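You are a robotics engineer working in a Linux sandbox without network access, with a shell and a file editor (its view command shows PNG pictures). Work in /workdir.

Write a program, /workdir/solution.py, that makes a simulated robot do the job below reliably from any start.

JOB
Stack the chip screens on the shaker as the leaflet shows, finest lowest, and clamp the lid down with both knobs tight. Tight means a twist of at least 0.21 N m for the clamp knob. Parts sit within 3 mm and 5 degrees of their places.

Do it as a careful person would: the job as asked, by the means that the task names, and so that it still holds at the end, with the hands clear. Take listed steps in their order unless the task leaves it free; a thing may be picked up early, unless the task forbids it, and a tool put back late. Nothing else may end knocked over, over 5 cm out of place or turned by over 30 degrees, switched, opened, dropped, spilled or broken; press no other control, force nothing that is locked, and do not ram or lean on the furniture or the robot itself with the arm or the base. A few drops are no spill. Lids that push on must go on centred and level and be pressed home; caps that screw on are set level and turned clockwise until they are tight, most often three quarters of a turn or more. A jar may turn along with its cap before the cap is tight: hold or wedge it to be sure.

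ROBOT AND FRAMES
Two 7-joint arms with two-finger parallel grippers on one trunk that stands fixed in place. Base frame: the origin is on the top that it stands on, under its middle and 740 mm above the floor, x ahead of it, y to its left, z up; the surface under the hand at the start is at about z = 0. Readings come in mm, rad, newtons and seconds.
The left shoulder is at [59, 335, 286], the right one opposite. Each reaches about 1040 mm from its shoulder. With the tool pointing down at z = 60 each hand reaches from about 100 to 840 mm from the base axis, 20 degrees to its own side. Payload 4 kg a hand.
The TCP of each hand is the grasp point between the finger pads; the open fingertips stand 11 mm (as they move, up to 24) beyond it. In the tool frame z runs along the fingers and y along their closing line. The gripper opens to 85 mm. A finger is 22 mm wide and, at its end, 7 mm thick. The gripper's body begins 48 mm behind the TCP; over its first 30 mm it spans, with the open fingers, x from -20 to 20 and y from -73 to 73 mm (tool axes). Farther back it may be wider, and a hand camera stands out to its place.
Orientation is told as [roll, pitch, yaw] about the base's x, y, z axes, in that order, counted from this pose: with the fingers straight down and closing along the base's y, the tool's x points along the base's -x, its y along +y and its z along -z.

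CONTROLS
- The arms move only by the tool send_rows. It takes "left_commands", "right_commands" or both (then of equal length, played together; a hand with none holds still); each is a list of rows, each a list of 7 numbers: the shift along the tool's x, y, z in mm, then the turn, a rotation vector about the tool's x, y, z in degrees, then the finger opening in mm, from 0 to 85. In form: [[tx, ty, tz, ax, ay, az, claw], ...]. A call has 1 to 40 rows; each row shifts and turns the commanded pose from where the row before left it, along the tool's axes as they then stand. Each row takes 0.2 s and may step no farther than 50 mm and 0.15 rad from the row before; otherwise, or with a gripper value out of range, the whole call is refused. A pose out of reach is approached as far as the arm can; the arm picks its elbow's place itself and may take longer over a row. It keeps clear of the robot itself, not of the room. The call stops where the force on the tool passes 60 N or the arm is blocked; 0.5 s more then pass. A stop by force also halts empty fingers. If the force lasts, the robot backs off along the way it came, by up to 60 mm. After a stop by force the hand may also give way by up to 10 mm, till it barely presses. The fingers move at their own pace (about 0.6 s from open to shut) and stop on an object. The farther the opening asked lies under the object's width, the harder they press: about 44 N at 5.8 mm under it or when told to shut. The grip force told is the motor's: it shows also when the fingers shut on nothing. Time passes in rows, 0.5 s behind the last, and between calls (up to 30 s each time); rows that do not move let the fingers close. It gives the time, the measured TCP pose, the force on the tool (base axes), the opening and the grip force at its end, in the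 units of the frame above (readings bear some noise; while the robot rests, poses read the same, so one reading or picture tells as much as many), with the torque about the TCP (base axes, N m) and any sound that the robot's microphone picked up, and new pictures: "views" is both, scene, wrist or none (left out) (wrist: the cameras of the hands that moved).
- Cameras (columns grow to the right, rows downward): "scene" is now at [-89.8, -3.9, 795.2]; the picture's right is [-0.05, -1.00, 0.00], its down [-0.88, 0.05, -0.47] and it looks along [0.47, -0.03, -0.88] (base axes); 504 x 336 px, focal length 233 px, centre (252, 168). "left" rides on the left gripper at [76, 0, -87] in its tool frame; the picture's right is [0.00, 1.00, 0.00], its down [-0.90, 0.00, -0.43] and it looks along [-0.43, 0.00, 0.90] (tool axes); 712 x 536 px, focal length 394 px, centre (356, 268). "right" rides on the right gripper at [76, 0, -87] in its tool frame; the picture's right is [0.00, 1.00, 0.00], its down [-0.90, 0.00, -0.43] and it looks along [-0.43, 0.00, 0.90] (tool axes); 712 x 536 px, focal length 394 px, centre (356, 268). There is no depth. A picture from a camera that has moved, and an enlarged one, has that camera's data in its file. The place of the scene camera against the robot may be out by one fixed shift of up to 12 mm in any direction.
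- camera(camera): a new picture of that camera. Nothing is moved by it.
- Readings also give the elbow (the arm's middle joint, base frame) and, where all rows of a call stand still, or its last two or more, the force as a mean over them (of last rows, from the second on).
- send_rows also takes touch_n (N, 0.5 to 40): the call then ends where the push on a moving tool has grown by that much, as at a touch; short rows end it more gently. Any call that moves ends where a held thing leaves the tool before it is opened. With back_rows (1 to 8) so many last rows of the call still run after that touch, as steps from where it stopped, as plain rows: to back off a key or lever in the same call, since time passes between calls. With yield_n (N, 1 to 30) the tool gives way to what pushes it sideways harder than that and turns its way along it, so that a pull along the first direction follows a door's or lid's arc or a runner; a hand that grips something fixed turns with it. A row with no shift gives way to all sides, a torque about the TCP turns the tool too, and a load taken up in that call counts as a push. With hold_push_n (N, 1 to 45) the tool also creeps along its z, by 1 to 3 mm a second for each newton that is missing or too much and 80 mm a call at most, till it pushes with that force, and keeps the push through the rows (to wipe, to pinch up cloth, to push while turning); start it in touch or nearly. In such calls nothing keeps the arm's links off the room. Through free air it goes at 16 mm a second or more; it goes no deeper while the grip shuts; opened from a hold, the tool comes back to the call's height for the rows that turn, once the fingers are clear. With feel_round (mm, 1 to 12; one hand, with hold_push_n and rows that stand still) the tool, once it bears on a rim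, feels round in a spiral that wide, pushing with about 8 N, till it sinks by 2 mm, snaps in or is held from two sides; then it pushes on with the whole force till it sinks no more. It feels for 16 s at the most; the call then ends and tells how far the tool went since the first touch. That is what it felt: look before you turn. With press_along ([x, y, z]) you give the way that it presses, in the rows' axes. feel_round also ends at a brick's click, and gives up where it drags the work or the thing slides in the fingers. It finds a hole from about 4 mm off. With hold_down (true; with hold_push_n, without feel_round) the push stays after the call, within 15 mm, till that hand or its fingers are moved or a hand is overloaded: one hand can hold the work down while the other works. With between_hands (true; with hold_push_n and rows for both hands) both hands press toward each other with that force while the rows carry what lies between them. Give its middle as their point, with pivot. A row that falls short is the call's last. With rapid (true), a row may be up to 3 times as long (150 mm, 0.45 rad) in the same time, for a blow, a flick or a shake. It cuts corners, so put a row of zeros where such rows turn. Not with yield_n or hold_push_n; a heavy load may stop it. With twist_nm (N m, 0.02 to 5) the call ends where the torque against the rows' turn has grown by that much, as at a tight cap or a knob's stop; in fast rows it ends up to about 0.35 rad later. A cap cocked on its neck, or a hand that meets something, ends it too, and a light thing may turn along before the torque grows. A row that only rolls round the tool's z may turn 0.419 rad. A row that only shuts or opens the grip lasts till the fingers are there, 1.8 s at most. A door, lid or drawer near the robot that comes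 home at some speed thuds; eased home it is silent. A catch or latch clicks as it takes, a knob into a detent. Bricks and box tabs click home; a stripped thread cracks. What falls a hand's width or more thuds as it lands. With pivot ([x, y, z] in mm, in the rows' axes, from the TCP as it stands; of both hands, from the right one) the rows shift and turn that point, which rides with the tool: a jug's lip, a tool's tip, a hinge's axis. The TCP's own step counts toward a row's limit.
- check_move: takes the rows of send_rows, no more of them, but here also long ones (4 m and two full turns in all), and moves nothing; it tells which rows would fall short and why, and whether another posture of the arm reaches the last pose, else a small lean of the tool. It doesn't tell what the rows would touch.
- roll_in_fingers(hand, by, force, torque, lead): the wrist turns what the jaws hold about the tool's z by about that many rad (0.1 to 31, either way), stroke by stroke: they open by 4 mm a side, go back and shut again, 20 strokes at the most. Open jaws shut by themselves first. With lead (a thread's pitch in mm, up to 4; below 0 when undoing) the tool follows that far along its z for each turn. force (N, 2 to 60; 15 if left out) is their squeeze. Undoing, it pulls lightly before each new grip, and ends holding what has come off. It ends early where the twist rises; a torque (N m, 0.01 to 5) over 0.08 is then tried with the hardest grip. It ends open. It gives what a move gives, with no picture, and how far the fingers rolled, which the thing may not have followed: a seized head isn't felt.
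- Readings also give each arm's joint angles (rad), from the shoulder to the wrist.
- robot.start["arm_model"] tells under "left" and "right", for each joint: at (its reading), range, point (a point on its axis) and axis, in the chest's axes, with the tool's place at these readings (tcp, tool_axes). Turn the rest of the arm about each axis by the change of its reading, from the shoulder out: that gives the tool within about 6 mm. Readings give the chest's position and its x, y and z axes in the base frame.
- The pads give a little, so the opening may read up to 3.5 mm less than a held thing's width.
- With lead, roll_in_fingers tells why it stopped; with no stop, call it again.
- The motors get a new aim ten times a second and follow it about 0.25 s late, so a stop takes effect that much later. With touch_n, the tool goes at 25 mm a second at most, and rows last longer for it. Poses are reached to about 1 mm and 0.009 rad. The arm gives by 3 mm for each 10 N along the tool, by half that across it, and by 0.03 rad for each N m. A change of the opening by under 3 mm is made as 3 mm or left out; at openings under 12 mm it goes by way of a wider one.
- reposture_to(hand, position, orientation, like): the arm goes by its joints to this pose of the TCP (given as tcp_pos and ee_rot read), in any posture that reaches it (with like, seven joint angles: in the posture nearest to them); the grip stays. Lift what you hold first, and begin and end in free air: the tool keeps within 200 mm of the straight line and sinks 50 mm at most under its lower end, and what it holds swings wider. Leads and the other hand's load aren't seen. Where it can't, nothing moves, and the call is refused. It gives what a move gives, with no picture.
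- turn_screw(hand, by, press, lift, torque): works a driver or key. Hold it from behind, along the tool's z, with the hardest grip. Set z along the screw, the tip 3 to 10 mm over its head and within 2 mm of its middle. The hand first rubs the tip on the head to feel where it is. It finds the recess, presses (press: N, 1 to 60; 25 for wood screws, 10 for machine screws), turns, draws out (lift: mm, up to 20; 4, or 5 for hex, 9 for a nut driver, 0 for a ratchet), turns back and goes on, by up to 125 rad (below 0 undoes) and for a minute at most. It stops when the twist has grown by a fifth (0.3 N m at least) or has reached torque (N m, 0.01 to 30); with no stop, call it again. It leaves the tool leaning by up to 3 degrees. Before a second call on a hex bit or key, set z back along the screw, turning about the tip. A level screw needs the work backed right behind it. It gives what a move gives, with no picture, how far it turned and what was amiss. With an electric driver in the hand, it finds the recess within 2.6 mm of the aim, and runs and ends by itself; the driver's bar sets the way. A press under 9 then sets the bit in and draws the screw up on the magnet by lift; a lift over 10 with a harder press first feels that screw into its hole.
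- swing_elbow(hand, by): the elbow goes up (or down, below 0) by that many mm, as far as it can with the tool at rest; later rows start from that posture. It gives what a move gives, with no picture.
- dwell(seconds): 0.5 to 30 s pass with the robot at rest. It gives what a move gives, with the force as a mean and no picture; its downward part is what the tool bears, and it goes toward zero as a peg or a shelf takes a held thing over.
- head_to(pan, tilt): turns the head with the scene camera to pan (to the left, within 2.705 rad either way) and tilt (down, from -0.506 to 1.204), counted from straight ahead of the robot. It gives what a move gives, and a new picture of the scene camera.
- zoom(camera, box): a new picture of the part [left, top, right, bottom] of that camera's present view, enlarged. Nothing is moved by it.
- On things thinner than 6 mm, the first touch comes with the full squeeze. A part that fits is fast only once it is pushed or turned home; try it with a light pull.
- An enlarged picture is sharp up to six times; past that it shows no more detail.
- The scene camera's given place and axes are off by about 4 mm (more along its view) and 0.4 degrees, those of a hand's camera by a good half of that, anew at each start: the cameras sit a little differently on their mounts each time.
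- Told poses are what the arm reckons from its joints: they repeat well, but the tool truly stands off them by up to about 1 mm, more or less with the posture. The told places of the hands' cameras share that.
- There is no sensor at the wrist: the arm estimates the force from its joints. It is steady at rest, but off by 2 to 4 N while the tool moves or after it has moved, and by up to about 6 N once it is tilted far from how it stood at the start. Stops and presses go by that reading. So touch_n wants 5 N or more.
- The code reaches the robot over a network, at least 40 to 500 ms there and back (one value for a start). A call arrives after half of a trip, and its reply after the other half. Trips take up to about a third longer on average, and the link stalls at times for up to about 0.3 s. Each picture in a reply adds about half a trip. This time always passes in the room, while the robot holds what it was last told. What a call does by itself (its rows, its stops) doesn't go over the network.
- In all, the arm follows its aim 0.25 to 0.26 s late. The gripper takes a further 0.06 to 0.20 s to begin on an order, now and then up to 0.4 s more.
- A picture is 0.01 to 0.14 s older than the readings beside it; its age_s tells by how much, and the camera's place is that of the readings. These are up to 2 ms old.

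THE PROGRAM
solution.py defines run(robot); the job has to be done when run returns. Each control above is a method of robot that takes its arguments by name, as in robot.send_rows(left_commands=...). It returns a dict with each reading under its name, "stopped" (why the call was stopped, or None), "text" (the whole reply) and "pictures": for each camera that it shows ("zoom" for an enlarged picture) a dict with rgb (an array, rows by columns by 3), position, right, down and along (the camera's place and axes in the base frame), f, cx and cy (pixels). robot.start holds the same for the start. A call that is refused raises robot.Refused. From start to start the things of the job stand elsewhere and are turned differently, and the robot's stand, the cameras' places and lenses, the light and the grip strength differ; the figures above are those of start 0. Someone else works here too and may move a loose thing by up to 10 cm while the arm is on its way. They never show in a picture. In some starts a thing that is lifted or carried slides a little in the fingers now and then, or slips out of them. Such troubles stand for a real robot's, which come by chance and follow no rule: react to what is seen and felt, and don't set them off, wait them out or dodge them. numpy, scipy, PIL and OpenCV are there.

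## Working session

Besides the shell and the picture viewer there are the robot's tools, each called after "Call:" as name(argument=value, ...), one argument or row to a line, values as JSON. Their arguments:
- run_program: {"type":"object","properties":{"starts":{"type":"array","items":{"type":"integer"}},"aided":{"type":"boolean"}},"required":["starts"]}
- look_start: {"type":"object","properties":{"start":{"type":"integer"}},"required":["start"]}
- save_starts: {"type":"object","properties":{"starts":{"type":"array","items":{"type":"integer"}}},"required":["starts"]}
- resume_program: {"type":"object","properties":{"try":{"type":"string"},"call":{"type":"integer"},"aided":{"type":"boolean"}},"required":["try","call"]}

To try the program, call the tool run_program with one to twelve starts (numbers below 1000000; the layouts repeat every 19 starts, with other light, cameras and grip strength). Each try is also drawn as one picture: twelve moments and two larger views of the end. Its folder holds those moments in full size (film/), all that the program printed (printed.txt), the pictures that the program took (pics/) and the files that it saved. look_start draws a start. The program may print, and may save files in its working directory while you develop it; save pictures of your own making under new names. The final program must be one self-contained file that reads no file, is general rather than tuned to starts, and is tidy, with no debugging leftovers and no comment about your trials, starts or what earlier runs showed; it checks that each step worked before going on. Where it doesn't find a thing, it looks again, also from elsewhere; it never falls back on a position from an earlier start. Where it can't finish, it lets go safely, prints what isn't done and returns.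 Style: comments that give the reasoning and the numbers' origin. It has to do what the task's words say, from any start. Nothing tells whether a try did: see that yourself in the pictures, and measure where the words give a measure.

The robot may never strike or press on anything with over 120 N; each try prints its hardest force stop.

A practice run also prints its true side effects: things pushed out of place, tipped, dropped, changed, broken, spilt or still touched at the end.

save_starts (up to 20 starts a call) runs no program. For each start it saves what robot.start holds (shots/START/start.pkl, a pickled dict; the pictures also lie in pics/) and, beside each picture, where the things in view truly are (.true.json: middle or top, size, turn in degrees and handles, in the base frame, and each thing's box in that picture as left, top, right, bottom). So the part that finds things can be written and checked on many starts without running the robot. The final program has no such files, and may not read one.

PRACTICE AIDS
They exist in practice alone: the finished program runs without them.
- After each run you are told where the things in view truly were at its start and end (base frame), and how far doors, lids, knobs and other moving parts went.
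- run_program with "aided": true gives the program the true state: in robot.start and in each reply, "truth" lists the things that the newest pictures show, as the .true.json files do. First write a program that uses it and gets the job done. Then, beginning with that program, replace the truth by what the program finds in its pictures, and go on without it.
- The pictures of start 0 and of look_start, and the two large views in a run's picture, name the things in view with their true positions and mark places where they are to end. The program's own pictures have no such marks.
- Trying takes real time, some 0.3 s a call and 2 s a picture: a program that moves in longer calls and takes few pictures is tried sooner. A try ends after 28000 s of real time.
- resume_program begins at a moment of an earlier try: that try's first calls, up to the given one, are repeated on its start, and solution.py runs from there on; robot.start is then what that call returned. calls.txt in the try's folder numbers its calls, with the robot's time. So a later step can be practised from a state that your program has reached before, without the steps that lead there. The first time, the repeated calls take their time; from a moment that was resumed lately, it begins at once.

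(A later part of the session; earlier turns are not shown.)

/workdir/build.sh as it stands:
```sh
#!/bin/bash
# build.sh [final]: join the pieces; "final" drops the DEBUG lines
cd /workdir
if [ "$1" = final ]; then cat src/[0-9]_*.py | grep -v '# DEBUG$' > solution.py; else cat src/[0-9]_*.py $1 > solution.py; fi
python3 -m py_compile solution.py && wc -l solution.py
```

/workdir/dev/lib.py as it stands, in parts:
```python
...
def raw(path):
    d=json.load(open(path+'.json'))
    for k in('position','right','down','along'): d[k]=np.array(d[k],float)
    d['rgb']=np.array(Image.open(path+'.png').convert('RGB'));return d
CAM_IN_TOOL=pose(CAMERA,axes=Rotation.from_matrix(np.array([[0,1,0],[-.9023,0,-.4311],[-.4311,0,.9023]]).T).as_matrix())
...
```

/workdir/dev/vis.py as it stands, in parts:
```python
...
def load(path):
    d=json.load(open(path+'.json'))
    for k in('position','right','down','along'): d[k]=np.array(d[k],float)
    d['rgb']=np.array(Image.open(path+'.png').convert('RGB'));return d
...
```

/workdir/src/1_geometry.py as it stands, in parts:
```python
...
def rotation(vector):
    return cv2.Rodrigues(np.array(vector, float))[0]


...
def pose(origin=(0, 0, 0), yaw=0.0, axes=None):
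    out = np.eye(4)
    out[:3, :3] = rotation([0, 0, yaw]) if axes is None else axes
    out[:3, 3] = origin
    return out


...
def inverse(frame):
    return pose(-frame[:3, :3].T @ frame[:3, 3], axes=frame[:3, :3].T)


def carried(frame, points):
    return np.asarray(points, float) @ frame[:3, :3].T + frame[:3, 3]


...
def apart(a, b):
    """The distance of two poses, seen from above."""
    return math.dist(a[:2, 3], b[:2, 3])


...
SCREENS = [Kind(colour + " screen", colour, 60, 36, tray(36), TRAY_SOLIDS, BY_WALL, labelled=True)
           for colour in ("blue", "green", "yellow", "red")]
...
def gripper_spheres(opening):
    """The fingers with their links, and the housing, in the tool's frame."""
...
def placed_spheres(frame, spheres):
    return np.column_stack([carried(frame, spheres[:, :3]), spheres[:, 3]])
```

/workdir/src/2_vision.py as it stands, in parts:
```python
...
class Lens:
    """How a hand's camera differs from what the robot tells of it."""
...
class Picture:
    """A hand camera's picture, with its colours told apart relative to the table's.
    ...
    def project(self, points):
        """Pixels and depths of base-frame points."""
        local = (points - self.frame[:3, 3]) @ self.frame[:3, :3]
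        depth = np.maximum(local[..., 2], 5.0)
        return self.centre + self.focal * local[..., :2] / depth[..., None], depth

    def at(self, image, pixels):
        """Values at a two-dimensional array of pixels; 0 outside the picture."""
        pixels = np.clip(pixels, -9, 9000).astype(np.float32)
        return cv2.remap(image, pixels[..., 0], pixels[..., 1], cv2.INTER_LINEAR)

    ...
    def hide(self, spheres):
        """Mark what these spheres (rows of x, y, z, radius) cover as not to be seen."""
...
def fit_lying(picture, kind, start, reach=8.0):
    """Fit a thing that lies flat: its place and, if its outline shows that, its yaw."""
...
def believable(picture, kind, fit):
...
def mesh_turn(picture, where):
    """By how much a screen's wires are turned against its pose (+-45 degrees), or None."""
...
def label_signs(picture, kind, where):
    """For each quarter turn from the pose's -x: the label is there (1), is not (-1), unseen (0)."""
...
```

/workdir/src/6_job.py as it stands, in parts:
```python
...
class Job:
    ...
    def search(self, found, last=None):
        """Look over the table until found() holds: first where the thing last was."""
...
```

Call:
run_program(
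  starts=[1],
)

```text
start 1: the program ran to its end; ended at 1284 s after 550 calls; force stops 0; side effects: none; picture: runs/014_start1/film.png
truly, at the start (base frame, mm): catch pan middle [546.0, 64.0, 18.0], turned 104.0 degrees; blue screen middle [193.0, -586.0, 18.0], turned 29.0 degrees; green screen middle [304.0, 16.0, 18.0], turned -72.0 degrees; yellow screen middle [400.0, -574.0, 18.0], turned -99.0 degrees; red screen middle [207.0, 220.0, 18.0], turned -124.0 degrees; screen lid middle [428.0, -377.0, 15.0], turned 81.0 degrees; clamp bar middle [200.0, -118.0, 6.0], turned 90.0 degrees; nylon washer middle [284.0, -251.0, 3.0], turned -4.0 degrees; nylon washer middle [318.0, -115.0, 3.0], turned 37.0 degrees; clamp knob middle [120.0, -253.0, 10.0], turned -29.0 degrees; clamp knob middle [301.0, -330.0, 10.0], turned -111.0 degrees; leaflet middle [634.0, -385.0, 133.0], turned -90.0 degrees
truly, at the end (base frame, mm): catch pan middle [415.0, -185.0, 58.0], turned 133.0 degrees; blue screen middle [415.0, -185.0, 86.0], turned -90.0 degrees; green screen middle [415.0, -186.0, 114.0], turned -90.0 degrees; yellow screen middle [415.0, -184.0, 142.0], turned -91.0 degrees; red screen middle [416.0, -184.0, 170.0], turned -90.0 degrees; screen lid middle [416.0, -184.0, 195.0], turned 80.0 degrees; clamp bar middle [415.0, -186.0, 216.0], turned 90.0 degrees; clamp knob middle [415.0, -103.0, 238.0], turned -51.0 degrees; clamp knob middle [415.0, -267.0, 237.0], turned 135.0 degrees; leaflet middle [634.0, -385.0, 133.0], turned -90.0 degrees
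0.1] s1.00 v0.63 e0.06
   grip knob 32.9 [-1.5 -0.4  2.5] [ 0.   0.2 -0.2] s1.00 v0.63 e0.06
   grip knob 32.9 [-0.  -0.3  0. ] [ 0. -0. -0.] s1.00 v0.65 e0.06
   grip knob 32.9 [-0.  -0.3 -0. ] [ 0.2  0.  -0. ] s1.00 v0.65 e0.06
   set down knob (0, 0) -2.5 [0.4 0.7] [ 0.1 -1.1  1.9]
fit knob [ 260.  -100.8] 32  tool yaw -88 -90
   grip knob 32.9 [-0.4  0.7  0.3] [-0.   0.1 -0.1] s1.00 v0.61 e0.06
   grip knob 32.9 [-0.8  0.7  0.7] [-0.2 -0.1 -0.3] s1.00 v0.61 e0.05
   grip knob 32.9 [ 0.1  0.  -0.1] [ 0. -0. -0.] s0.61 v0.62 e0.10
   grip knob 32.9 [ 1.7 -0.1 -1.5] [0.4 3.2 0.1] s0.61 v0.61 e0.11
   set down knob (0, 0) 7.0 [ 0.3 -0.5] [1.  0.8 0.9]
   rolled 2.0 None 232.5 [ 415.8 -104.1  266.1] [-0.22, -0.02, -0.02] 945.3 -1.883
   rolled 2.0 None 230.0 [ 415.6 -104.2  262.8] [-0.26, -0.26, 0.02] 1013.6 -1.883
   rolled 0.84 None 229.0 [ 415.1 -103.7  261.2] [0.09, -0.13, 0.11] 1051.0 -0.878
   inspect knob [0.  0.  1.5] [-0.1 -0.   1.5] s1.00 v1.00 e0.17
   inspect knob [ 0.2 -0.2 -0.1] [0.5 0.5 0.4] s0.93 v1.00 e0.22
   rolled 0.67 None 228.2 [ 415.1 -268.   260.2] [-0.18, -0.18, -0.01] 1088.2 -1.763
   inspect knob [ 0.4 -0.1  0.3] [0.5 1.1 0.8] s0.74 v1.00 e0.24
   inspect knob [0.  0.  1.3] [-0.1  0.1  1.1] s1.00 v1.00 e0.13
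   rolled 0.67 None 228.2 [ 415.4 -104.1  260.4] [-0.23, 0.08, -0.02] 1126.1 -1.812
   inspect knob [-0.4  0.   1.5] [-0.1 -1.   0.2] s1.00 v1.00 e0.20
   inspect knob [ 0.2 -0.2 -0.6] [0.6 0.4 0.4] s0.92 v1.00 e0.19
   rolled 0.56 it turns too hard, or the strokes slip, at about 0.34 N m 227.5 [ 415.1 -267.6  260.1] [-0.39, -0.02, 0.08] 1173.7 -1.553
Setback: turning a knob: it turns too hard, or the strokes slip, at about 0.34 N m
   inspect knob [ 0.1 -0.1 -1.4] [ -0.1   0.1 -39.1] s0.92 v1.00 e0.15
   rolled 0.09 the twist at the wrist rose to the torque asked for 227.4 [ 414.9 -268.1  259.8] [-0.44, 0.02, -0.06] 1200.5 0.002
   inspect knob [ 0.1 -0.5 -0.8] [  1.    0.1 -43.6] s0.99 v1.00 e0.17
   inspect knob [-0.   0.1  1.5] [-0.1 -0.1  0.5] s0.96 v1.00 e0.17
   rolled 0.44 the twist at the wrist rose to the torque asked for 227.6 [ 415.3 -104.   259.8] [-0.23, -0.09, 0.05] 1253.1 -0.909
   inspect knob [-0.1 -0.   1.4] [-0.1 -0.5 43.7] s1.00 v1.00 e0.19
   inspect knob [ 0.1 -0.1 -0.8] [-0.1  0.5 16.1] s0.88 v1.00 e0.19
   rolled 0.04 the twist at the wrist rose to the torque asked for 227.3 [ 414.5 -267.1  258.9] [-0.17, -0.19, 0.07] 1278.2 -0.965
   inspect knob [ 0.1 -0.1 -0.9] [ -0.4   0.6 -44.3] s0.91 v1.00 e0.18
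```

```bash
cd /workdir; cut -c1-220 runs/014_start1/printed.txt | head -90
```

```text
calibrated [1.78 0.42 2.9 ] [-0.4 -4.4  1.5] 1.0042 [ 415.55 -186.24] -0.0019 0.2 6
found [('shaker', 416.0, -186.0), ('leaflet', 538.0, -389.0), ('catch pan', 545.0, 65.0), ('blue screen', 193.0, -583.0), ('green screen', 306.0, 19.0), ('yellow screen', 398.0, -570.0), ('red screen', 209.0, 220.0), ('l
fit catch pan [544.8  65.4] 0  tool yaw -90 -60
   grip catch pan 4.0 [ 0.3  0.5 -0.3] [-0.2 -0.1 -0.4] s0.98 v0.39 e0.04
   grip catch pan 4.0 [ 0.4  0.2 -0.7] [ 0.2 -0.  -0.4] s0.98 v0.38 e0.04
   grip catch pan 4.0 [ 0.1 -0.  -0.2] [-0.1 -0.  -0.1] s0.94 v0.39 e0.11
   grip catch pan 4.0 [ 0.2 -0.3 -0.8] [ 0.4  0.1 -0.3] s0.93 v0.38 e0.11
   set down catch pan (0, 0) 0.6 [ 0.2 -0. ] [0.5 0.1 0.5]
   inspect catch pan [-0.1 -0.   1. ] [-0.   0.1  0. ] s0.99 v0.89 e0.09
fit blue screen [ 192.3 -586. ] 119 [ 1.  0. -1. -1.] tool yaw 44 -75
   grip blue screen 4.0 [ 0.4  1.3 -0.6] [-0.4 -0.3 -0. ] s0.89 v0.40 e0.04
   grip blue screen 4.0 [ 0.5  0.7 -1.4] [ 0.2 -0.  -0.3] s0.90 v0.39 e0.03
   mesh -0.010300024881718696
   grip blue screen 4.0 [-0.4 -0.4  0.6] [ 0.5  0.2 -0. ] s0.80 v0.40 e0.09
   grip blue screen 4.0 [-0.3 -0.7  0. ] [ 1.   0.4 -4.3] s0.83 v0.39 e0.13
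   mesh -0.0009802345136930854
   set down blue screen (0, 0) -0.1 [0.4 0.4] [0.5 0.7 0.3]
   inspect blue screen [-0.1  0.5  1. ] [0.  0.2 0.4] s0.95 v0.89 e0.14
fit green screen [305.5  14.9] 18 [ 0. -2. -1. -1.] tool yaw -87 -105
   grip green screen 4.0 [-0.   0.  -0.5] [ 0.4 -0.1 -0.1] s0.58 v0.37 e0.04
   grip green screen 4.0 [-0.   0.6 -1.1] [-0.2 -0.1  2.9] s0.59 v0.37 e0.03
   mesh 0.007371630006164048
   grip green screen 4.0 [-0.1  0.   0. ] [-0.1 -0.1 -0.2] s0.85 v0.37 e0.11
   grip green screen 4.0 [-0.   0.5 -0.6] [-0.8  0.1 -0.1] s0.85 v0.37 e0.09
   mesh -0.004421691317465659
   set down green screen (0, 0) 0.2 [-0.2 -1.1] [0.3 0.4 1.2]
   inspect green screen [ 0.2 -1.2  1.4] [ 0.  -0.1 -0. ] s0.98 v0.90 e0.13
fit yellow screen [ 398. -570.] -9 [ 1.  0.  0. -1.] tool yaw 96 105
   grip yellow screen 4.0 [ 0.8  0.1 -0.5] [-0.3 -0.2 -0.4] s1.00 v0.39 e0.05
   grip yellow screen 4.0 [ 0.9 -0.4 -1.1] [ 0.4 -0.1 -0.5] s1.00 v0.39 e0.03
   mesh 0.0002825766555530574
   grip yellow screen 4.0 [-0.1 -0.5 -0. ] [ 0.1 -0.1  0.1] s1.00 v0.39 e0.07
   grip yellow screen 4.0 [-0.  -0.7 -0.4] [0.5 0.1 0. ] s1.00 v0.38 e0.06
   mesh 0.010639357101427596
   set down yellow screen (0, 0) 0.3 [ 0.  -0.1] [0.4 0.4 0.3]
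   inspect yellow screen [0.2 0.2 1.3] [ 0.   0.  -0.9] s1.00 v0.90 e0.07
no way for the right hand
no way for the right hand
fit red screen [208.8 219.1] -34 [ 0. -1. -1. -1.] tool yaw -169 -135
   grip red screen 3.1 [ 0.4  0.3 -0.2] [-0.1 -0.1 -0.5] s1.00 v0.39 e0.04
   grip red screen 3.1 [ 0.5 -0.1 -0.7] [ 0.4  0.1 -1.2] s1.00 v0.39 e0.03
   mesh -0.004069359089345634
   grip red screen 3.1 [ 0.1 -0.3  0.2] [ 0.2 -0.1 -0.1] s0.96 v0.39 e0.07
   grip red screen 3.1 [ 0.2 -0.4 -0.1] [ 0.4  0.2 -1.2] s0.99 v0.40 e0.11
   mesh -0.0035271945693881126
   set down red screen (0, 0) 0.6 [0.3 0.3] [1.1 0.3 2. ]
   inspect red screen [-0.4  0.   0.9] [-0.2 -0.  -0.3] s0.98 v0.90 e0.17
fit lid [ 427.2 -375. ] 0  tool yaw 105 105
   grip lid 26.0 [ 1.3  1.1 -0.9] [ 0.2 -0.2 -0.4] s0.91 v0.62 e0.06
   grip lid 26.0 [ 1.2  1.1 -0.9] [ 0.1 -0.3 -0.5] s0.93 v0.62 e0.05
   grip lid 26.0 [-0.  -0.2 -0.2] [0.  0.  0.1] s1.00 v0.61 e0.12
   grip lid 26.0 [-0.  -0.2 -0.2] [ 0.  -0.  -1.9] s1.00 v0.61 e0.11
   set down lid (0, 0) 1.3 [ 0.7 -0. ] [-0.2  0.9  1. ]
   inspect lid [0.7 0.5 1.2] [ 0.1 -0.  -0. ] s0.99 v0.90 e0.08
fit clamp bar [ 200.6 -117.3] 0  tool yaw -90 -90
   grip clamp bar 26.0 [-0.8 -0.1  0.7] [ 0.  -1.3 -0.1] s0.88 v0.52 e0.17
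   grip clamp bar 26.0 [-0.8 -0.5  1.1] [ 2.1 -1.1 -0. ] s0.88 v0.52 e0.16
   grip clamp bar 26.0 [ 2.  -0.  -0.5] [0.  1.2 0.2] s0.78 v0.54 e0.17
   grip clamp bar 26.0 [ 1.8 -0.4 -0.1] [2.2 1.3 0.1] s0.80 v0.52 e0.23
   set down clamp bar (0, 0) -0.1 [-0.3  0.1] [1.6 0.  0.2]
   inspect clamp bar [-0.2 -1.  -1.6] [-0.6  0.   0.1] s0.88 v1.00 e0.21
   relay left 0 [ 284. -251.] [ 260. -100.]
   grip washer 22.3 [-0.  -0.8  0.1] [ 0. -0. -0.] s1.00 v0.52 e0.08
   grip washer 22.3 [-1.  -0.8  1.5] [-0.1 -2.7 -0.2] s1.00 v0.53 e0.06
   grip washer 22.3 [-0.   0.2  0.3] [-0. -0. -0.] s1.00 v0.52 e0.04
   grip washer 22.3 [-0.   0.2  0.3] [-0.2  0.2 -0.1] s1.00 v0.52 e0.03
   set down washer (0, 0) -0.6 [ 0.3 -0.2] [ 0.3 -1.   0.6]
fit washer [ 317.9 -116.5] 0  tool yaw 0 -90
   grip washer 23.6 [-0.5 -0.  -0.1] [-0.  -0.1 -0. ] s1.00 v0.56 e0.12
   grip washer 23.6 [ 0.1 -0.1 -0.7] [-0.6 -2.1  0.1] s1.00 v0.57 e0.02
   grip washer 23.6 [ 0.2  0.  -0.1] [-0.  -0.1 -0. ] s1.00 v0.56 e0.08
   grip washer 23.6 [ 0.7  0.1 -0.7] [ 0.3 -1.1  0.1] s1.00 v0.57 e0.02
   set down washer (0, 0) 0.3 [-0.   0.1] [0.2 0.7 2.5]
   inspect washer [-0.2  0.4 -0.1] [-0.1  0.  -0. ] s0.85 v1.00 e0.19
fit washer [260.3 -99.1] 0  tool yaw -90 -90
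   grip washer 23.6 [-0.7 -0.8 -0.1] [ 0.  -0.1 -0.1] s1.00 v0.55 e0.10
   grip washer 23.6 [ 0.5 -0.8 -1.5] [ 0.4  0.  -0.3] s1.00 v0.54 e0.04
   grip washer 23.6 [ 0.7  0.6 -0.1] [-0.  -0.1 -0.1] s1.00 v0.56 e0.09
   grip washer 23.6 [ 1.4  0.7 -0.8] [ 0.1 -0.6 -0. ] s1.00 v0.57 e0.06
   set down washer (0, 0) 0.5 [-0.1 -0.3] [0.3 0.8 1.8]
   inspect washer [0.1 0.3 1.2] [ 0.   0.1 -0. ] s0.90 v1.00 e0.19
   relay right 0.15 [ 301. -331.] [ 380. -370.]
   grip knob 32.9 [-0.2 -0.1  0.2] [-0.   0.1 -0.1] s0.94 v0.62 e0.08
   grip knob 32.9 [-0.6 -0.1  0.5] [-0.5 -0.5  0.1] s0.94 v0.62 e0.07
   grip knob 32.9 [-0.3 -0.   0.1] [-0.  0.  0.] s1.00 v0.62 e0.05
   grip knob 32.9 [-0.5  0.   0.3] [-0.5 -0.2 -0.2] s1.00 v0.62 e0.05
   set down knob (0, 0) -0.3 [-0.1 -0.4] [1.  0.6 0.5]
fit knob [ 379.2 -370.7] 9  tool yaw 129 120
   grip knob 33.2 [-0.9  1.1 -0.1] [-0.1 -0.   0.8] s0.99 v0.62 e0.06
   grip knob 33.2 [-0.7  1.3 -0.2] [-1.5  0.2  0.2] s1.00 v0.62 e0.06
```

View /workdir/runs/014_start1/film.png

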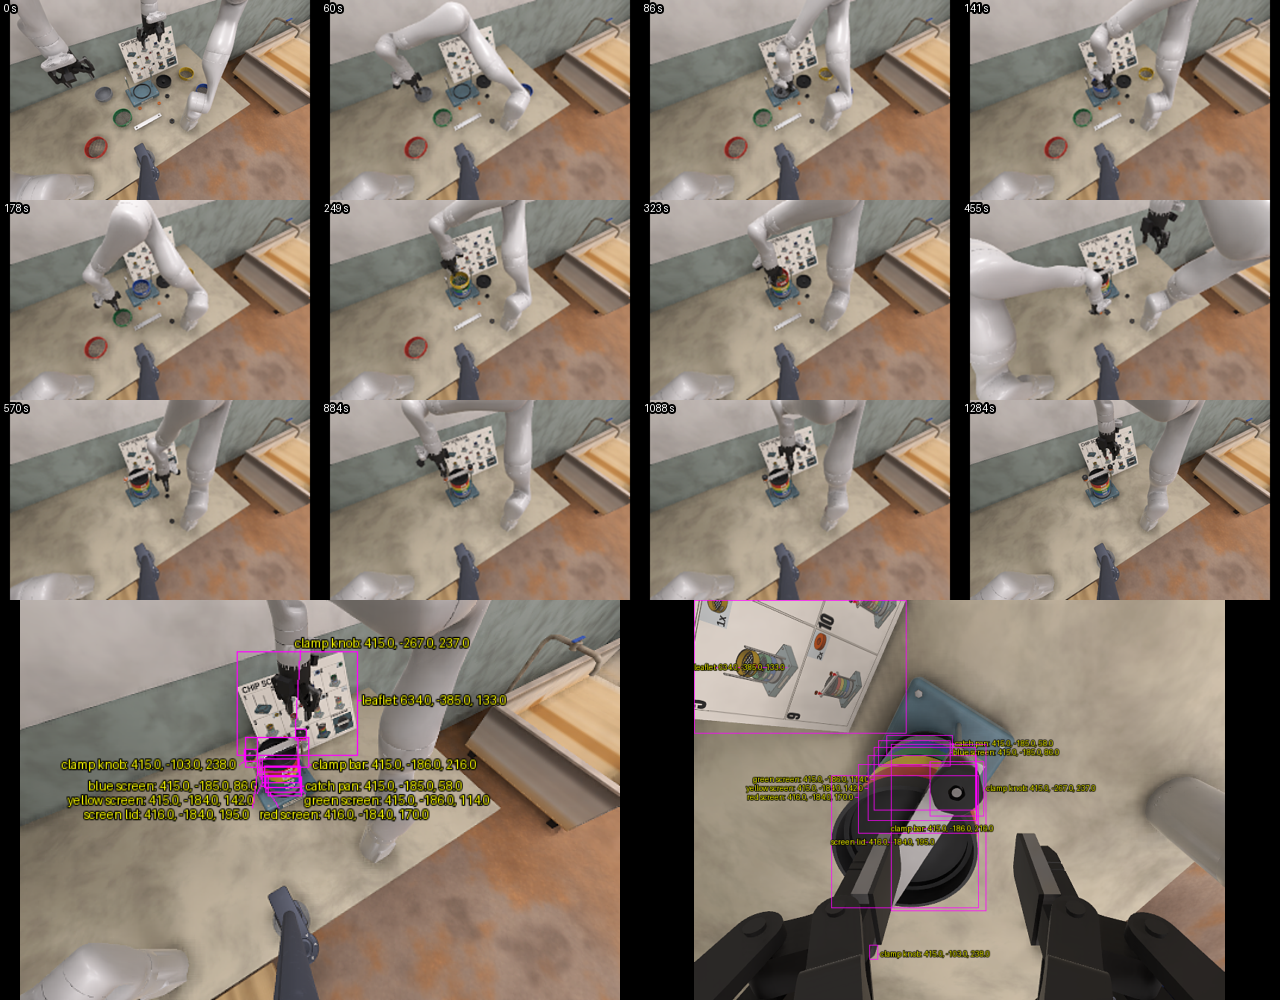

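```bash
cd /workdir; ls -la --time-style=full-iso runs/014_start1 | cut -c24-; ls runs/014_start1/film; ls runs/014_start1/pics | wc -l; ls --time-style=full-iso -l runs/014_start1/pics | sed -n '2p;$p'; du -sh runs/014_start1; df -h /workdir | tail -1; tail -5 runs/014_start1/calls.txt; grep -c . runs/014_start1/calls.txt
cat > dev/tail.py <<'E'


import builtins, time, traceback, pickle
_run, _state = run, {"t": 0, "n": 0}
def print(*a):
    with open("log.txt", "a") as f:
        builtins.print("[%d %.0f]" % (_state["n"], _state["t"]), *a, file=f)
    if str(a[0]).startswith(("Setback", "Not", "The")):
        _state.setdefault("notes", []).append(" ".join(map(str, a))[:90])
class _Spy:
    def __init__(s, robot): s.robot, s.start, s.Refused = robot, robot.start, robot.Refused
    def __getattr__(s, name):
        def call(**k):
            o = getattr(s.robot, name)(**k)
            _state["n"] += 1
            if "t" in o: _state["t"] = o["t"]
            if o.get("stopped") and "as much as was asked" not in o["stopped"]: print("   stop:", name, o["stopped"])
            if name == "check_move" and any("short" in k for k in o): print("   check:", o["text"][:300])
            for key in o:
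                if "sound" in key or "hear" in key or "micro" in key: print("   SOUND", key, o[key])
            return o
        return call
def run(robot):
    t0 = time.time()
    try:
        _run(_Spy(robot))
    except Exception:
        print(traceback.format_exc()); builtins.print(traceback.format_exc()[-600:])
    notes = _state.get("notes", [])
    builtins.print("real %.0f s, cpu %.0f;" % (time.time() - t0, time.process_time()), len(notes), "notes:", " | ".join(notes[:3] + notes[3:][-1:]))
E
./build.sh dev/tail.py
```

```text
nt    4096 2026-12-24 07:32:41.526307581 +0000 .
nt    4096 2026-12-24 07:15:58.306352634 +0000 ..
nt   11870 1970-01-01 00:00:00.000000000 +0000 calls.txt
nt    4096 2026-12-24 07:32:41.494307582 +0000 film
nt 1459510 1970-01-01 00:00:00.000000000 +0000 film.png
nt   12288 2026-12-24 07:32:03.624412836 +0000 pics
nt    9254 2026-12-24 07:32:03.682309280 +0000 printed.txt
nt   78786 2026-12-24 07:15:58.313179579 +0000 solution.py
00_0s.png
01_60s.png
02_86s.png
03_141s.png
04_178s.png
05_249s.png
06_323s.png
07_455s.png
08_570s.png
09_884s.png
10_1088s.png
11_1284s.png
202
-rw-r--r-- 1 agent agent    191 1970-01-01 00:00:00.000000000 +0000 000_left.json
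-rw-r--r-- 1 agent agent 444822 1970-01-01 00:00:00.000000000 +0000 601_right.png
48M	runs/014_start1
/dev/vda        252G  1.7G   80G   2% /
546 1280.3 s send_rows
547 1281.3 s send_rows
548 1282.3 s send_rows
549 1283.9 s send_rows
550 1284.0 s camera
550
1618 solution.py
```

Call:
run_program(
  starts=[0,2,3,4,5,6],
)

```text
start 0: the program ran to its end; ended at 47 s after 16 calls; force stops 0; side effects: none; picture: runs/015_start0/film.png
truly, at the start (base frame, mm): catch pan middle [498.0, 393.0, 18.0], turned 77.0 degrees; blue screen middle [190.0, -473.0, 18.0], turned -172.0 degrees; green screen middle [183.0, 166.0, 18.0], turned -101.0 degrees; yellow screen middle [386.0, -442.0, 18.0], turned 1.0 degrees; red screen middle [340.0, 415.0, 18.0], turned 93.0 degrees; screen lid middle [345.0, -255.0, 15.0], turned -70.0 degrees; clamp bar middle [219.0, 16.0, 6.0], turned -155.0 degrees; nylon washer middle [345.0, 144.0, 3.0], turned -48.0 degrees; nylon washer middle [527.0, 166.0, 3.0], turned 109.0 degrees; clamp knob middle [215.0, -127.0, 10.0], turned 149.0 degrees; clamp knob middle [121.0, -169.0, 10.0], turned 94.0 degrees
truly, at the end (base frame, mm): catch pan middle [498.0, 393.0, 18.0], turned 77.0 degrees; blue screen middle [190.0, -473.0, 18.0], turned -172.0 degrees; green screen middle [183.0, 166.0, 18.0], turned -101.0 degrees; yellow screen middle [386.0, -442.0, 18.0], turned 1.0 degrees; red screen middle [340.0, 415.0, 18.0], turned 93.0 degrees; screen lid middle [345.0, -255.0, 15.0], turned -70.0 degrees; clamp bar middle [219.0, 16.0, 6.0], turned -155.0 degrees; nylon washer middle [345.0, 144.0, 3.0], turned -48.0 degrees; nylon washer middle [527.0, 166.0, 3.0], turned 109.0 degrees; clamp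 knob middle [215.0, -127.0, 10.0], turned 149.0 degrees; clamp knob middle [121.0, -169.0, 10.0], turned 94.0 degrees
real 48 s, cpu 20; 11 notes: Setback: no hand can take the catch pan | Setback: no hand can take the catch pan | Setback: no hand can take the catch pan | Not finished: too many setbacks

start 2: the program ran to its end; ended at 1442 s after 575 calls; force stops 0; side effects: none; picture: runs/015_start2/film.png
truly, at the start (base frame, mm): catch pan middle [519.0, 327.0, 18.0], turned -173.0 degrees; blue screen middle [210.0, -506.0, 18.0], turned 88.0 degrees; green screen middle [172.0, 44.0, 18.0], turned -94.0 degrees; yellow screen middle [405.0, -555.0, 18.0], turned -166.0 degrees; red screen middle [264.0, 327.0, 18.0], turned 96.0 degrees; screen lid middle [424.0, -315.0, 15.0], turned 98.0 degrees; clamp bar middle [266.0, -169.0, 6.0], turned -83.0 degrees; nylon washer middle [564.0, 35.0, 3.0], turned 29.0 degrees; nylon washer middle [387.0, 69.0, 3.0], turned 94.0 degrees; clamp knob middle [149.0, -265.0, 10.0], turned -99.0 degrees; clamp knob middle [84.0, -248.0, 10.0], turned -142.0 degrees
truly, at the end (base frame, mm): catch pan middle [416.0, -86.0, 58.0], turned -173.0 degrees; blue screen middle [416.0, -86.0, 86.0], turned -90.0 degrees; green screen middle [415.0, -85.0, 114.0], turned -90.0 degrees; yellow screen middle [416.0, -85.0, 142.0], turned -90.0 degrees; red screen middle [416.0, -85.0, 170.0], turned 90.0 degrees; screen lid middle [415.0, -85.0, 195.0], turned 97.0 degrees; clamp bar middle [416.0, -85.0, 216.0], turned -90.0 degrees; nylon washer middle [416.0, -3.0, 225.0], turned 28.0 degrees; nylon washer middle [416.0, -167.0, 225.0], turned 123.0 degrees; clamp knob middle [415.0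, -167.0, 237.0], turned 104.0 degrees; clamp knob middle [415.0, -3.0, 238.0], turned 142.0 degrees; leaflet middle [634.0, -285.0, 133.0], turned -90.0 degrees
real 941 s, cpu 58; 1 notes: Setback: turning a knob: it turns too hard, or the strokes slip, at about 0.29 N m

start 3: the program ran to its end; ended at 379 s after 206 calls; force stops 0; side effects: none; picture: runs/015_start3/film.png
truly, at the start (base frame, mm): catch pan middle [540.0, 435.0, 18.0], turned 28.0 degrees; blue screen middle [296.0, -289.0, 18.0], turned -83.0 degrees; green screen middle [218.0, 164.0, 18.0], turned 179.0 degrees; yellow screen middle [390.0, -464.0, 18.0], turned 144.0 degrees; red screen middle [362.0, 408.0, 18.0], turned 96.0 degrees; screen lid middle [457.0, -221.0, 15.0], turned 3.0 degrees; clamp bar middle [148.0, -140.0, 6.0], turned 112.0 degrees; nylon washer middle [446.0, 204.0, 3.0], turned 109.0 degrees; nylon washer middle [432.0, 279.0, 3.0], turned 95.0 degrees; clamp knob middle [261.0, -103.0, 10.0], turned -136.0 degrees; clamp knob middle [119.0, 36.0, 10.0], turned 57.0 degrees
truly, at the end (base frame, mm): catch pan middle [415.0, 14.0, 58.0], turned 28.0 degrees; blue screen middle [416.0, 14.0, 86.0], turned -90.0 degrees; green screen middle [415.0, 15.0, 114.0], turned -89.0 degrees; yellow screen middle [416.0, 16.0, 142.0], turned -89.0 degrees; red screen middle [320.0, 232.0, 18.0], turned 96.0 degrees; screen lid middle [457.0, -221.0, 15.0], turned 3.0 degrees; clamp bar middle [148.0, -140.0, 6.0], turned 112.0 degrees; nylon washer middle [446.0, 204.0, 3.0], turned 109.0 degrees; nylon washer middle [432.0, 279.0, 3.0], turned 95.0 degrees; clamp knob middle [261.0, -103.0, 10.0], turned -136.0 degrees; clamp knob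 middle [119.0, 36.0, 10.0], turned 57.0 degrees
real 258 s, cpu 47; 10 notes: Setback: no way for the right hand | Setback: no way for the right hand | Setback: no way for the right hand | Not finished: too many setbacks

start 4: the program ran to its end; ended at 154 s after 79 calls; force stops 0; side effects: none; picture: runs/015_start4/film.png
truly, at the start (base frame, mm): catch pan middle [519.0, 401.0, 18.0], turned -90.0 degrees; blue screen middle [224.0, -377.0, 18.0], turned -161.0 degrees; green screen middle [132.0, 132.0, 18.0], turned 162.0 degrees; yellow screen middle [430.0, -371.0, 18.0], turned -76.0 degrees; red screen middle [237.0, 390.0, 18.0], turned 100.0 degrees; screen lid middle [314.0, -172.0, 15.0], turned 82.0 degrees; clamp bar middle [268.0, 14.0, 6.0], turned 84.0 degrees; nylon washer middle [453.0, 186.0, 3.0], turned -141.0 degrees; nylon washer middle [576.0, 117.0, 3.0], turned -133.0 degrees; clamp knob middle [172.0, -100.0, 10.0], turned 59.0 degrees; clamp knob middle [116.0, -17.0, 10.0], turned 108.0 degrees
truly, at the end (base frame, mm): catch pan middle [416.0, 15.0, 58.0], turned -92.0 degrees; blue screen middle [224.0, -377.0, 18.0], turned -161.0 degrees; green screen middle [132.0, 132.0, 18.0], turned 162.0 degrees; yellow screen middle [430.0, -371.0, 18.0], turned -76.0 degrees; red screen middle [237.0, 390.0, 18.0], turned 100.0 degrees; screen lid middle [314.0, -172.0, 15.0], turned 82.0 degrees; clamp bar middle [268.0, 14.0, 6.0], turned 84.0 degrees; nylon washer middle [453.0, 186.0, 3.0], turned -141.0 degrees; nylon washer middle [576.0, 117.0, 3.0], turned -133.0 degrees; clamp knob middle [172.0, -100.0, 10.0], turned 59.0 degrees; clamp knob middle [116.0, -17.0, 10.0], turned 108.0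 degrees
real 120 s, cpu 30; 11 notes: Setback: no way for the left hand | Setback: no way for the left hand | Setback: no way for the left hand | Not finished: too many setbacks

start 5: the program ran to its end; ended at 106 s after 53 calls; force stops 0; side effects: none; picture: runs/015_start5/film.png
truly, at the start (base frame, mm): catch pan middle [463.0, 305.0, 18.0], turned -3.0 degrees; blue screen middle [207.0, -347.0, 18.0], turned 116.0 degrees; green screen middle [227.0, 65.0, 18.0], turned -130.0 degrees; yellow screen middle [400.0, -425.0, 18.0], turned 85.0 degrees; red screen middle [361.0, 499.0, 18.0], turned 73.0 degrees; screen lid middle [450.0, -205.0, 15.0], turned 87.0 degrees; clamp bar middle [99.0, -158.0, 6.0], turned 132.0 degrees; nylon washer middle [305.0, 192.0, 3.0], turned 149.0 degrees; nylon washer middle [180.0, 263.0, 3.0], turned 159.0 degrees; clamp knob middle [278.0, -82.0, 10.0], turned 169.0 degrees; clamp knob middle [332.0, -246.0, 10.0], turned 78.0 degrees; leaflet middle [634.0, -185.0, 133.0], turned -90.0 degrees
truly, at the end (base frame, mm): catch pan middle [415.0, 15.0, 58.0], turned -33.0 degrees; blue screen middle [207.0, -347.0, 18.0], turned 116.0 degrees; green screen middle [227.0, 65.0, 18.0], turned -130.0 degrees; yellow screen middle [400.0, -425.0, 18.0], turned 85.0 degrees; red screen middle [361.0, 499.0, 18.0], turned 73.0 degrees; screen lid middle [450.0, -205.0, 15.0], turned 87.0 degrees; clamp bar middle [99.0, -158.0, 6.0], turned 132.0 degrees; nylon washer middle [305.0, 192.0, 3.0], turned 149.0 degrees; nylon washer middle [180.0, 263.0, 3.0], turned 159.0 degrees; clamp knob middle [278.0, -82.0, 10.0], turned 169.0 degrees; clamp knob middle [332.0, -246.0, 10.0],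 turned 78.0 degrees
real 88 s, cpu 25; 11 notes: Setback: no hand can take the blue screen | Setback: no hand can take the blue screen | Setback: no hand can take the blue screen | Not finished: too many setbacks

start 6: the program ran to its end; ended at 343 s after 191 calls; force stops 0; side effects: none; picture: runs/015_start6/film.png
truly, at the start (base frame, mm): catch pan middle [430.0, 108.0, 18.0], turned 178.0 degrees; blue screen middle [189.0, -668.0, 18.0], turned 166.0 degrees; green screen middle [319.0, -75.0, 18.0], turned 161.0 degrees; yellow screen middle [414.0, -660.0, 18.0], turned 42.0 degrees; red screen middle [227.0, 158.0, 18.0], turned 54.0 degrees; screen lid middle [429.0, -477.0, 15.0], turned 1.0 degrees; clamp bar middle [260.0, -285.0, 6.0], turned -90.0 degrees; nylon washer middle [439.0, -88.0, 3.0], turned -82.0 degrees; nylon washer middle [204.0, -190.0, 3.0], turned -177.0 degrees; clamp knob middle [314.0, -419.0, 10.0], turned -143.0 degrees; clamp knob middle [173.0, -240.0, 10.0], turned -153.0 degrees; leaflet middle [623.0, -465.0, 133.0], turned -88.0 degrees
truly, at the end (base frame, mm): catch pan middle [415.0, -285.0, 58.0], turned 178.0 degrees; blue screen middle [415.0, -285.0, 86.0], turned -90.0 degrees; green screen middle [416.0, -284.0, 114.0], turned 0.0 degrees; yellow screen middle [415.0, -285.0, 142.0], turned -90.0 degrees; red screen middle [415.0, -284.0, 170.0], turned -90.0 degrees; screen lid middle [416.0, -285.0, 195.0], turned 1.0 degrees; clamp bar middle [260.0, -285.0, 6.0], turned -90.0 degrees; nylon washer middle [439.0, -88.0, 3.0], turned -82.0 degrees; nylon washer middle [204.0, -190.0, 3.0], turned -177.0 degrees; clamp knob middle [314.0, -419.0, 10.0], turned -143.0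 degrees; clamp knob middle [173.0, -240.0, 10.0], turned -153.0 degrees
real 259 s, cpu 57; 11 notes: Setback: no way for the left hand | Setback: no way for the left hand | Setback: no way for the left hand | Not finished: too many setbacks
```

```bash
cd /workdir; for r in runs/015*; do echo $r $(stat -c %y $r/solution.py | cut -c12-19) $(stat -c %y $r/printed.txt | cut -c12-19) $(ls $r); done; for s in 0 3 4 5 6; do echo == $s; grep -v "grip\|mesh\|inspect\|set down" runs/015_start$s/log.txt | cut -c1-420 | uniq -f2 | head -14; done
```

```text
runs/015_start0 07:39:02 07:39:52 calls.txt film film.png log.txt pics printed.txt solution.py
runs/015_start2 07:39:17 07:55:00 calls.txt film film.png log.txt pics printed.txt solution.py
runs/015_start3 07:39:02 07:43:22 calls.txt film film.png log.txt pics printed.txt solution.py
runs/015_start4 07:39:01 07:41:01 calls.txt film film.png log.txt pics printed.txt solution.py
runs/015_start5 07:39:02 07:40:31 calls.txt film film.png log.txt pics printed.txt solution.py
runs/015_start6 07:39:19 07:43:39 calls.txt film film.png log.txt pics printed.txt solution.py
== 0
[14 37] calibrated [ 0.51  1.93 -6.77] [-0.3  0.7  0.1] 1.003 [415.82 -34.45] 0.0006 0.24 6
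[14 37] found [('shaker', 416.0, -34.0), ('leaflet', 541.0, -234.0), ('catch pan', 496.0, 385.0), ('blue screen', 193.0, -464.0), ('green screen', 192.0, 160.0), ('yellow screen', 385.0, -428.0), ('red screen', 342.0, 410.0), ('lid', 349.0, -248.0), ('clamp bar', 224.0, 17.0), ('washer', 343.0, 139.0), ('washer', 526.0, 165.0), ('knob', 217.0, -124.0), ('knob', 129.0, -165.0)] 848.0 -756.0 741.79090117885
[14 37] Setback: no hand can take the catch pan
[16 47] Not finished: too many setbacks
== 3
[14 38] calibrated [-0.46  1.81  1.18] [-1.4  1.4  6.3] 1.0009 [415.48  14.24] -0.0012 0.2 6
[14 38] found [('shaker', 415.0, 14.0), ('leaflet', 540.0, -185.0), ('catch pan', 535.0, 429.0), ('blue screen', 303.0, -285.0), ('green screen', 225.0, 166.0), ('yellow screen', 390.0, -463.0), ('red screen', 363.0, 402.0), ('lid', 461.0, -220.0), ('clamp bar', 145.0, -140.0), ('washer', 434.0, 279.0), ('washer', 449.0, 205.0), ('knob', 123.0, 36.0), ('knob', 259.0, -103.0)] 848.0 -706.0 741.2914637409491
[14 38]    relay left 0 [535. 429.] [230.  20.]
[45 96] fit catch pan [230.9  19.7] 0  tool yaw -75 -75
[79 166] fit blue screen [ 295.3 -289.8] 7 [ 1.  0.  0. -1.] tool yaw -83 -90
[110 227] no way for the right hand
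[112 237] fit green screen [218.1 164.4] -92 [1. 0. 0. 0.] tool yaw 178 -90
[144 287] fit yellow screen [ 390.  -463.9] -127 [1. 0. 0. 0.] tool yaw 143 -90
[177 339]    relay left 0 [361. 407.] [320. 230.]
[205 375] fit red screen [321.2 230.7] -174 [ 0. -1. -1. -1.] tool yaw -39 135
[206 379] Setback: no way for the right hand
[206 379] fit red screen [321.2 230.7] -174 [ 0. -1. -1. -1.] tool yaw -39 135
[206 379] Setback: no way for the right hand
[206 379] fit red screen [321.2 230.7] -174 [ 0. -1. -1. -1.] tool yaw -39 135
== 4
[14 41] calibrated [-1.76 -2.79 -2.09] [-1.  -2.1  4.2] 0.9969 [415.63  15.69] -0.0002 0.26 6
[16 46] found [('shaker', 416.0, 16.0), ('leaflet', 534.0, -214.0), ('catch pan', 514.0, 402.0), ('blue screen', 233.0, -375.0), ('green screen', 132.0, 132.0), ('yellow screen', 435.0, -368.0), ('red screen', 233.0, 387.0), ('lid', 314.0, -171.0), ('clamp bar', 268.0, 14.0), ('washer', 577.0, 118.0), ('washer', 449.0, 184.0), ('knob', 115.0, -20.0), ('knob', 173.0, -99.0)] 848.0 -698.0 737.2461478309536
[16 46]    relay left 0 [514. 402.] [320. 230.]
[45 92] fit catch pan [320.8 231.1] 0  tool yaw -90 -90
[78 146]    relay left 0.15 [ 225. -376.] [260. 200.]
[79 153] Setback: no way for the left hand
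[79 153]    relay left 0.15 [ 225. -376.] [260. 200.]
[79 153] Setback: no way for the left hand
[79 153]    relay left 0.15 [ 225. -376.] [260. 200.]
[79 153] Setback: no way for the left hand
[79 153]    relay left 0.15 [ 225. -376.] [260. 200.]
[79 153] Setback: no way for the left hand
[79 153]    relay left 0.15 [ 225. -376.] [260. 200.]
[79 153] Setback: no way for the left hand
== 5
[14 44] calibrated [ 0.63 -1.92 -5.85] [-0.  -1.1 -1.4] 1.0063 [416.07  15.4 ] 0.0002 0.27 6
[14 44] found [('shaker', 416.0, 15.0), ('leaflet', 540.0, -188.0), ('catch pan', 464.0, 303.0), ('blue screen', 211.0, -344.0), ('green screen', 232.0, 64.0), ('yellow screen', 402.0, -419.0), ('red screen', 360.0, 494.0), ('lid', 448.0, -202.0), ('clamp bar', 91.0, -148.0), ('washer', 179.0, 259.0), ('washer', 309.0, 190.0), ('knob', 331.0, -243.0), ('knob', 282.0, -81.0)] 736.0 -712.0 745.6423111633296
[14 44] fit catch pan [464.  302.9] 0  tool yaw -60 -90
[50 98] Setback: no hand can take the blue screen
[53 106] Not finished: too many setbacks
== 6
[11 41] calibrated [0.9  0.38 1.27] [-5.5  2.9 -2.8] 0.9966 [ 415.75 -284.09] 0.0001 0.25 5
[14 54] found [('shaker', 416.0, -284.0), ('leaflet', 528.0, -468.0), ('catch pan', 427.0, 114.0), ('blue screen', 196.0, -664.0), ('green screen', 323.0, -73.0), ('yellow screen', 412.0, -650.0), ('red screen', 228.0, 163.0), ('lid', 432.0, -474.0), ('clamp bar', 259.0, -286.0), ('washer', 206.0, -187.0), ('washer', 443.0, -85.0), ('knob', 312.0, -419.0), ('knob', 178.0, -237.0)] 682.0 -910.0 731.1902247985435
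[14 54] fit catch pan [426.6 113.7] 0  tool yaw -105 -105
[42 102] fit blue screen [ 196.5 -663.6] -104 [1. 0. 0. 0.] tool yaw 166 -90
[79 173] fit green screen [319.3 -74.3] 161 [ 0.  0. -1. -1.] tool yaw -109 90
[106 214] fit yellow screen [ 413.7 -659. ] 132 [1. 0. 0. 0.] tool yaw -123 105
[136 262] fit red screen [227.8 158.1] 144 [1. 0. 0. 0.] tool yaw -126 90
[164 303] fit lid [ 432.1 -474.3] 0  tool yaw 90 90
[190 340]    relay left 0 [ 259. -286.] [290. -10.]
[191 343] Setback: no way for the left hand
[191 343]    relay left 0 [ 259. -286.] [290. -10.]
[191 343] Setback: no way for the left hand
[191 343]    relay left 0 [ 259. -286.] [290. -10.]
[191 343] Setback: no way for the left hand
```

```bash
cd /workdir; grep -v "grip\|mesh\|inspect\|set down" runs/015_start2/log.txt | cut -c1-170 | head -30; cat > dev/replay.py <<'E'
import sys,re,os;sys.path.insert(0,'/workdir/dev')
from lib import *
def truth(s):
    seen={}
    for c in('scene','left','right'):
        for t in json.load(open(f'/workdir/shots/{s%19}/pics/000_{c}.true.json'))['things']: seen[(t['name'],round(t['centre'][0]),round(t['centre'][1]))]=t
    return list(seen.values())
def lens_of(run):
    l=[l for l in open(run+'/log.txt') if 'calibrated' in l][-1];a=[np.array(x.split(),float) for x in re.findall(r'\[([^\]]*)\]',l)]
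    return Lens(pose(a[1],axes=rotation(a[2]/1000)),float(re.search(r'\] (\d\.\d+) \[',l).group(1)))
def pics(run):
    L={'right':lens_of(run),'left':Lens()}
    for f in sorted(glob.glob(run+'/pics/*.png'),key=lambda f:int(os.path.basename(f).split('_')[0])):
        side=f.split('_')[-1][:-4]
        if side not in L: continue
        p=Picture(raw(f[:-4]),L[side]);L[side].tint=p.tint;p.tool=p.told@inverse(CAM_IN_TOOL);p.name=os.path.basename(f)[:-4];p.side=side
        for w in(85,45,20): p.hide(placed_spheres(p.tool,gripper_spheres(w)+(0,0,0,2))) if w==85 or p.tool[2,3]<125 else 0
        yield p
E
python3 - <<'E'
import sys;sys.path.insert(0,'/workdir/dev')
from replay import *
tiles=[]
for s,col in((2,'red'),(6,'green'),(3,'blue'),(2,'yellow')):
    run=f'/workdir/runs/015_start{s}';k=[k for k in SCREENS if k.colour==col][0];t=[t for t in truth(s) if t['name']==k.name][0]
    T=pose((*t['centre'][:2],0),np.radians(t['yaw']+90));n=0
    for p in pics(run):
        if int(p.name.split('_')[0])>230: break
        f=fit_lying(p,k,T,14)
        if not believable(p,k,f) or apart(f.pose,T)>15: continue
        m=mesh_turn(p,f.pose);sg=label_signs(p,k,f.pose)
        print(s,col,p.name,'mesh',None if m is None else round(np.degrees(m),1),sg,carried(inverse(f.pose),p.frame[:3,3]).round())
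        if sg.any():
            a,z=np.meshgrid(np.linspace(-np.pi/4,np.pi*7/4,720),np.linspace(36,0,70));P=np.stack([-60*np.cos(a),-60*np.sin(a),z],2)
            tiles.append(p.at(p.rgb,p.project(carried(f.pose,P))[0]));tiles.append(np.zeros((3,720,3)))
Image.fromarray(np.vstack(tiles).clip(0,255).astype(np.uint8)).save('/tmp/m.png')
E
```

```text
[13 43] calibrated [ 2.04  0.84 -1.17] [ 1.9  2.9 -0.4] 1.0007 [415.2 -85. ] 0.0003 0.2 6
[15 50] found [('shaker', 415.0, -85.0), ('leaflet', 540.0, -285.0), ('catch pan', 525.0, 324.0), ('blue screen', 209.0, -506.0), ('green screen', 176.0, 48.0), ('yellow 
[15 50]    relay left 0 [525. 324.] [410. 170.]
[44 101] fit catch pan [410.4 171.2] 0  tool yaw -90 -90
[85 182] fit blue screen [ 209.6 -505.3] 177 [ 0. -1. -1. -1.] tool yaw 87 -90
[123 263] fit green screen [172.2  44.2] -5 [ 1.  0. -1. -1.] tool yaw -110 -105
[154 325] fit yellow screen [ 404.3 -555. ] -77 [ 1. -1.  0.  0.] tool yaw 178 -105
[184 382] no way for the right hand
[186 388] fit red screen [263.5 325.8] 6 [ 0. -1.  0. -1.] tool yaw 156 150
[217 440] fit lid [ 423.6 -315. ] 0  tool yaw 120 120
[245 487] fit clamp bar [ 265.1 -171.6] 7  tool yaw -83 -90
[273 534] fit washer [387.3  69.1] 0  tool yaw -120 -90
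[301 579] fit washer [564.4  35.1] 0  tool yaw -90 -90
[324 616]    relay left 0.15 [ 149. -265.] [230. -70.]
[355 668] fit knob [231.2 -71.2] -39  tool yaw -99 -90
[382 768]    rolled 2.0 None 232.0 [ 415.3 -167.2  265.2] [0.25, 0.09, -0.02] 768.0 -1.721
[387 837]    rolled 2.0 None 229.5 [ 414.9 -166.9  262.4] [0.45, 0.15, -0.01] 836.7 -1.721
[392 860]    rolled 0.37 None 229.0 [ 415.1 -167.2  262. ] [0.38, -0.01, -0.05] 860.1 -1.801
[398 867]    relay left 0.3 [  83. -248.] [170. -40.]
[431 921] fit knob [171.5 -39. ] -23  tool yaw -83 -90
[458 1022]    rolled 2.0 None 232.1 [415.   -3.3 264.3] [0.12, 0.12, -0.2] 1022.2 -2.103
[463 1089]    rolled 2.0 None 229.6 [415.2  -2.9 262.9] [0.18, 0.3, 0.05] 1088.7 -2.093
[465 1108]    rolled 0.5 None 229.0 [415.2  -3.1 261.1] [0.54, -0.03, -0.06] 1107.7 -3.058
[479 1150]    rolled 0.67 None 228.2 [ 414.9 -167.2  260.4] [0.23, 0.07, -0.04] 1150.0 -2.011
[493 1190]    rolled 0.67 None 228.2 [414.9  -3.5 259.3] [0.27, 0.24, -0.03] 1190.5 -2.114
[507 1231]    rolled 0.67 None 227.3 [ 415.3 -167.1  260.1] [0.22, 0.35, 0.11] 1230.9 -1.988
[520 1270]    rolled 0.67 None 227.3 [415.4  -2.6 259.6] [0.26, 0.22, 0.05] 1270.1 -2.112
[534 1308]    stop: roll_in_fingers it turns too hard, or the strokes slip, at about 0.29 N m
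[534 1308]    rolled 0.31 it turns too hard, or the strokes slip, at about 0.29 N m 227.0 [ 415.3 -167.3  258.9] [0.2, 0.4, -0.02] 1308.1 -2.882
[534 1308] Setback: turning a knob: it turns too hard, or the strokes slip, at about 0.29 N m
2 red 000_left mesh -0.1 [0 0 0 0] [ 23. 151. 504.]
2 red 012_right mesh -1.4 [ 0  0  0 -1] [-96. 507. 388.]
2 red 217_left mesh -0.5 [ 0 -1  0  0] [  -1. -200.  218.]
2 red 227_right mesh -0.1 [0 0 0 0] [-34.  91. 238.]
2 red 230_right mesh -0.0 [0 0 0 0] [-35.  89. 173.]
6 green 010_right mesh 0.4 [0 0 0 0] [243. 182. 385.]
6 green 012_right mesh -0.2 [0 0 0 0] [142. 234. 385.]
6 green 096_right mesh 0.4 [ 0  0 -1  0] [192.   1. 214.]
6 green 098_right mesh 0.1 [ 0 -1  0  0] [  -0. -194.  215.]
6 green 101_right mesh 0.2 [0 0 0 0] [-76. -56. 235.]
6 green 104_right mesh 0.1 [0 0 0 0] [-74. -57. 171.]
3 blue 000_right mesh -0.2 [0 0 0 0] [ 44. 353. 521.]
3 blue 004_right mesh -0.3 [ 0  0  0 -1] [160. 362. 386.]
3 blue 007_right mesh -0.3 [0 0 0 0] [105. 345. 537.]
3 blue 016_right mesh -0.2 [0 0 0 0] [230. 274. 386.]
3 blue 099_left mesh -0.2 [1 0 0 0] [-169.   88.  218.]
3 blue 106_right mesh -0.2 [0 0 0 0] [ 56.  73. 236.]
3 blue 110_right mesh -0.1 [0 0 0 0] [ 57.  72. 171.]
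2 yellow 004_right mesh None [1 0 0 0] [-527.  142.  388.]
2 yellow 020_right mesh -0.5 [0 0 0 0] [-15. -71. 469.]
2 yellow 100_right mesh -0.5 [0 0 0 0] [-38.  10. 218.]
2 yellow 110_right mesh -0.4 [ 0 -1  0  0] [  -8. -145.  238.]
2 yellow 186_right mesh -0.6 [1 0 0 0] [-198.    2.  215.]
2 yellow 188_right mesh -0.5 [0 0 0 0] [-33.  87. 237.]
2 yellow 191_right mesh -0.4 [0 0 0 0] [-35.  87. 173.]
```

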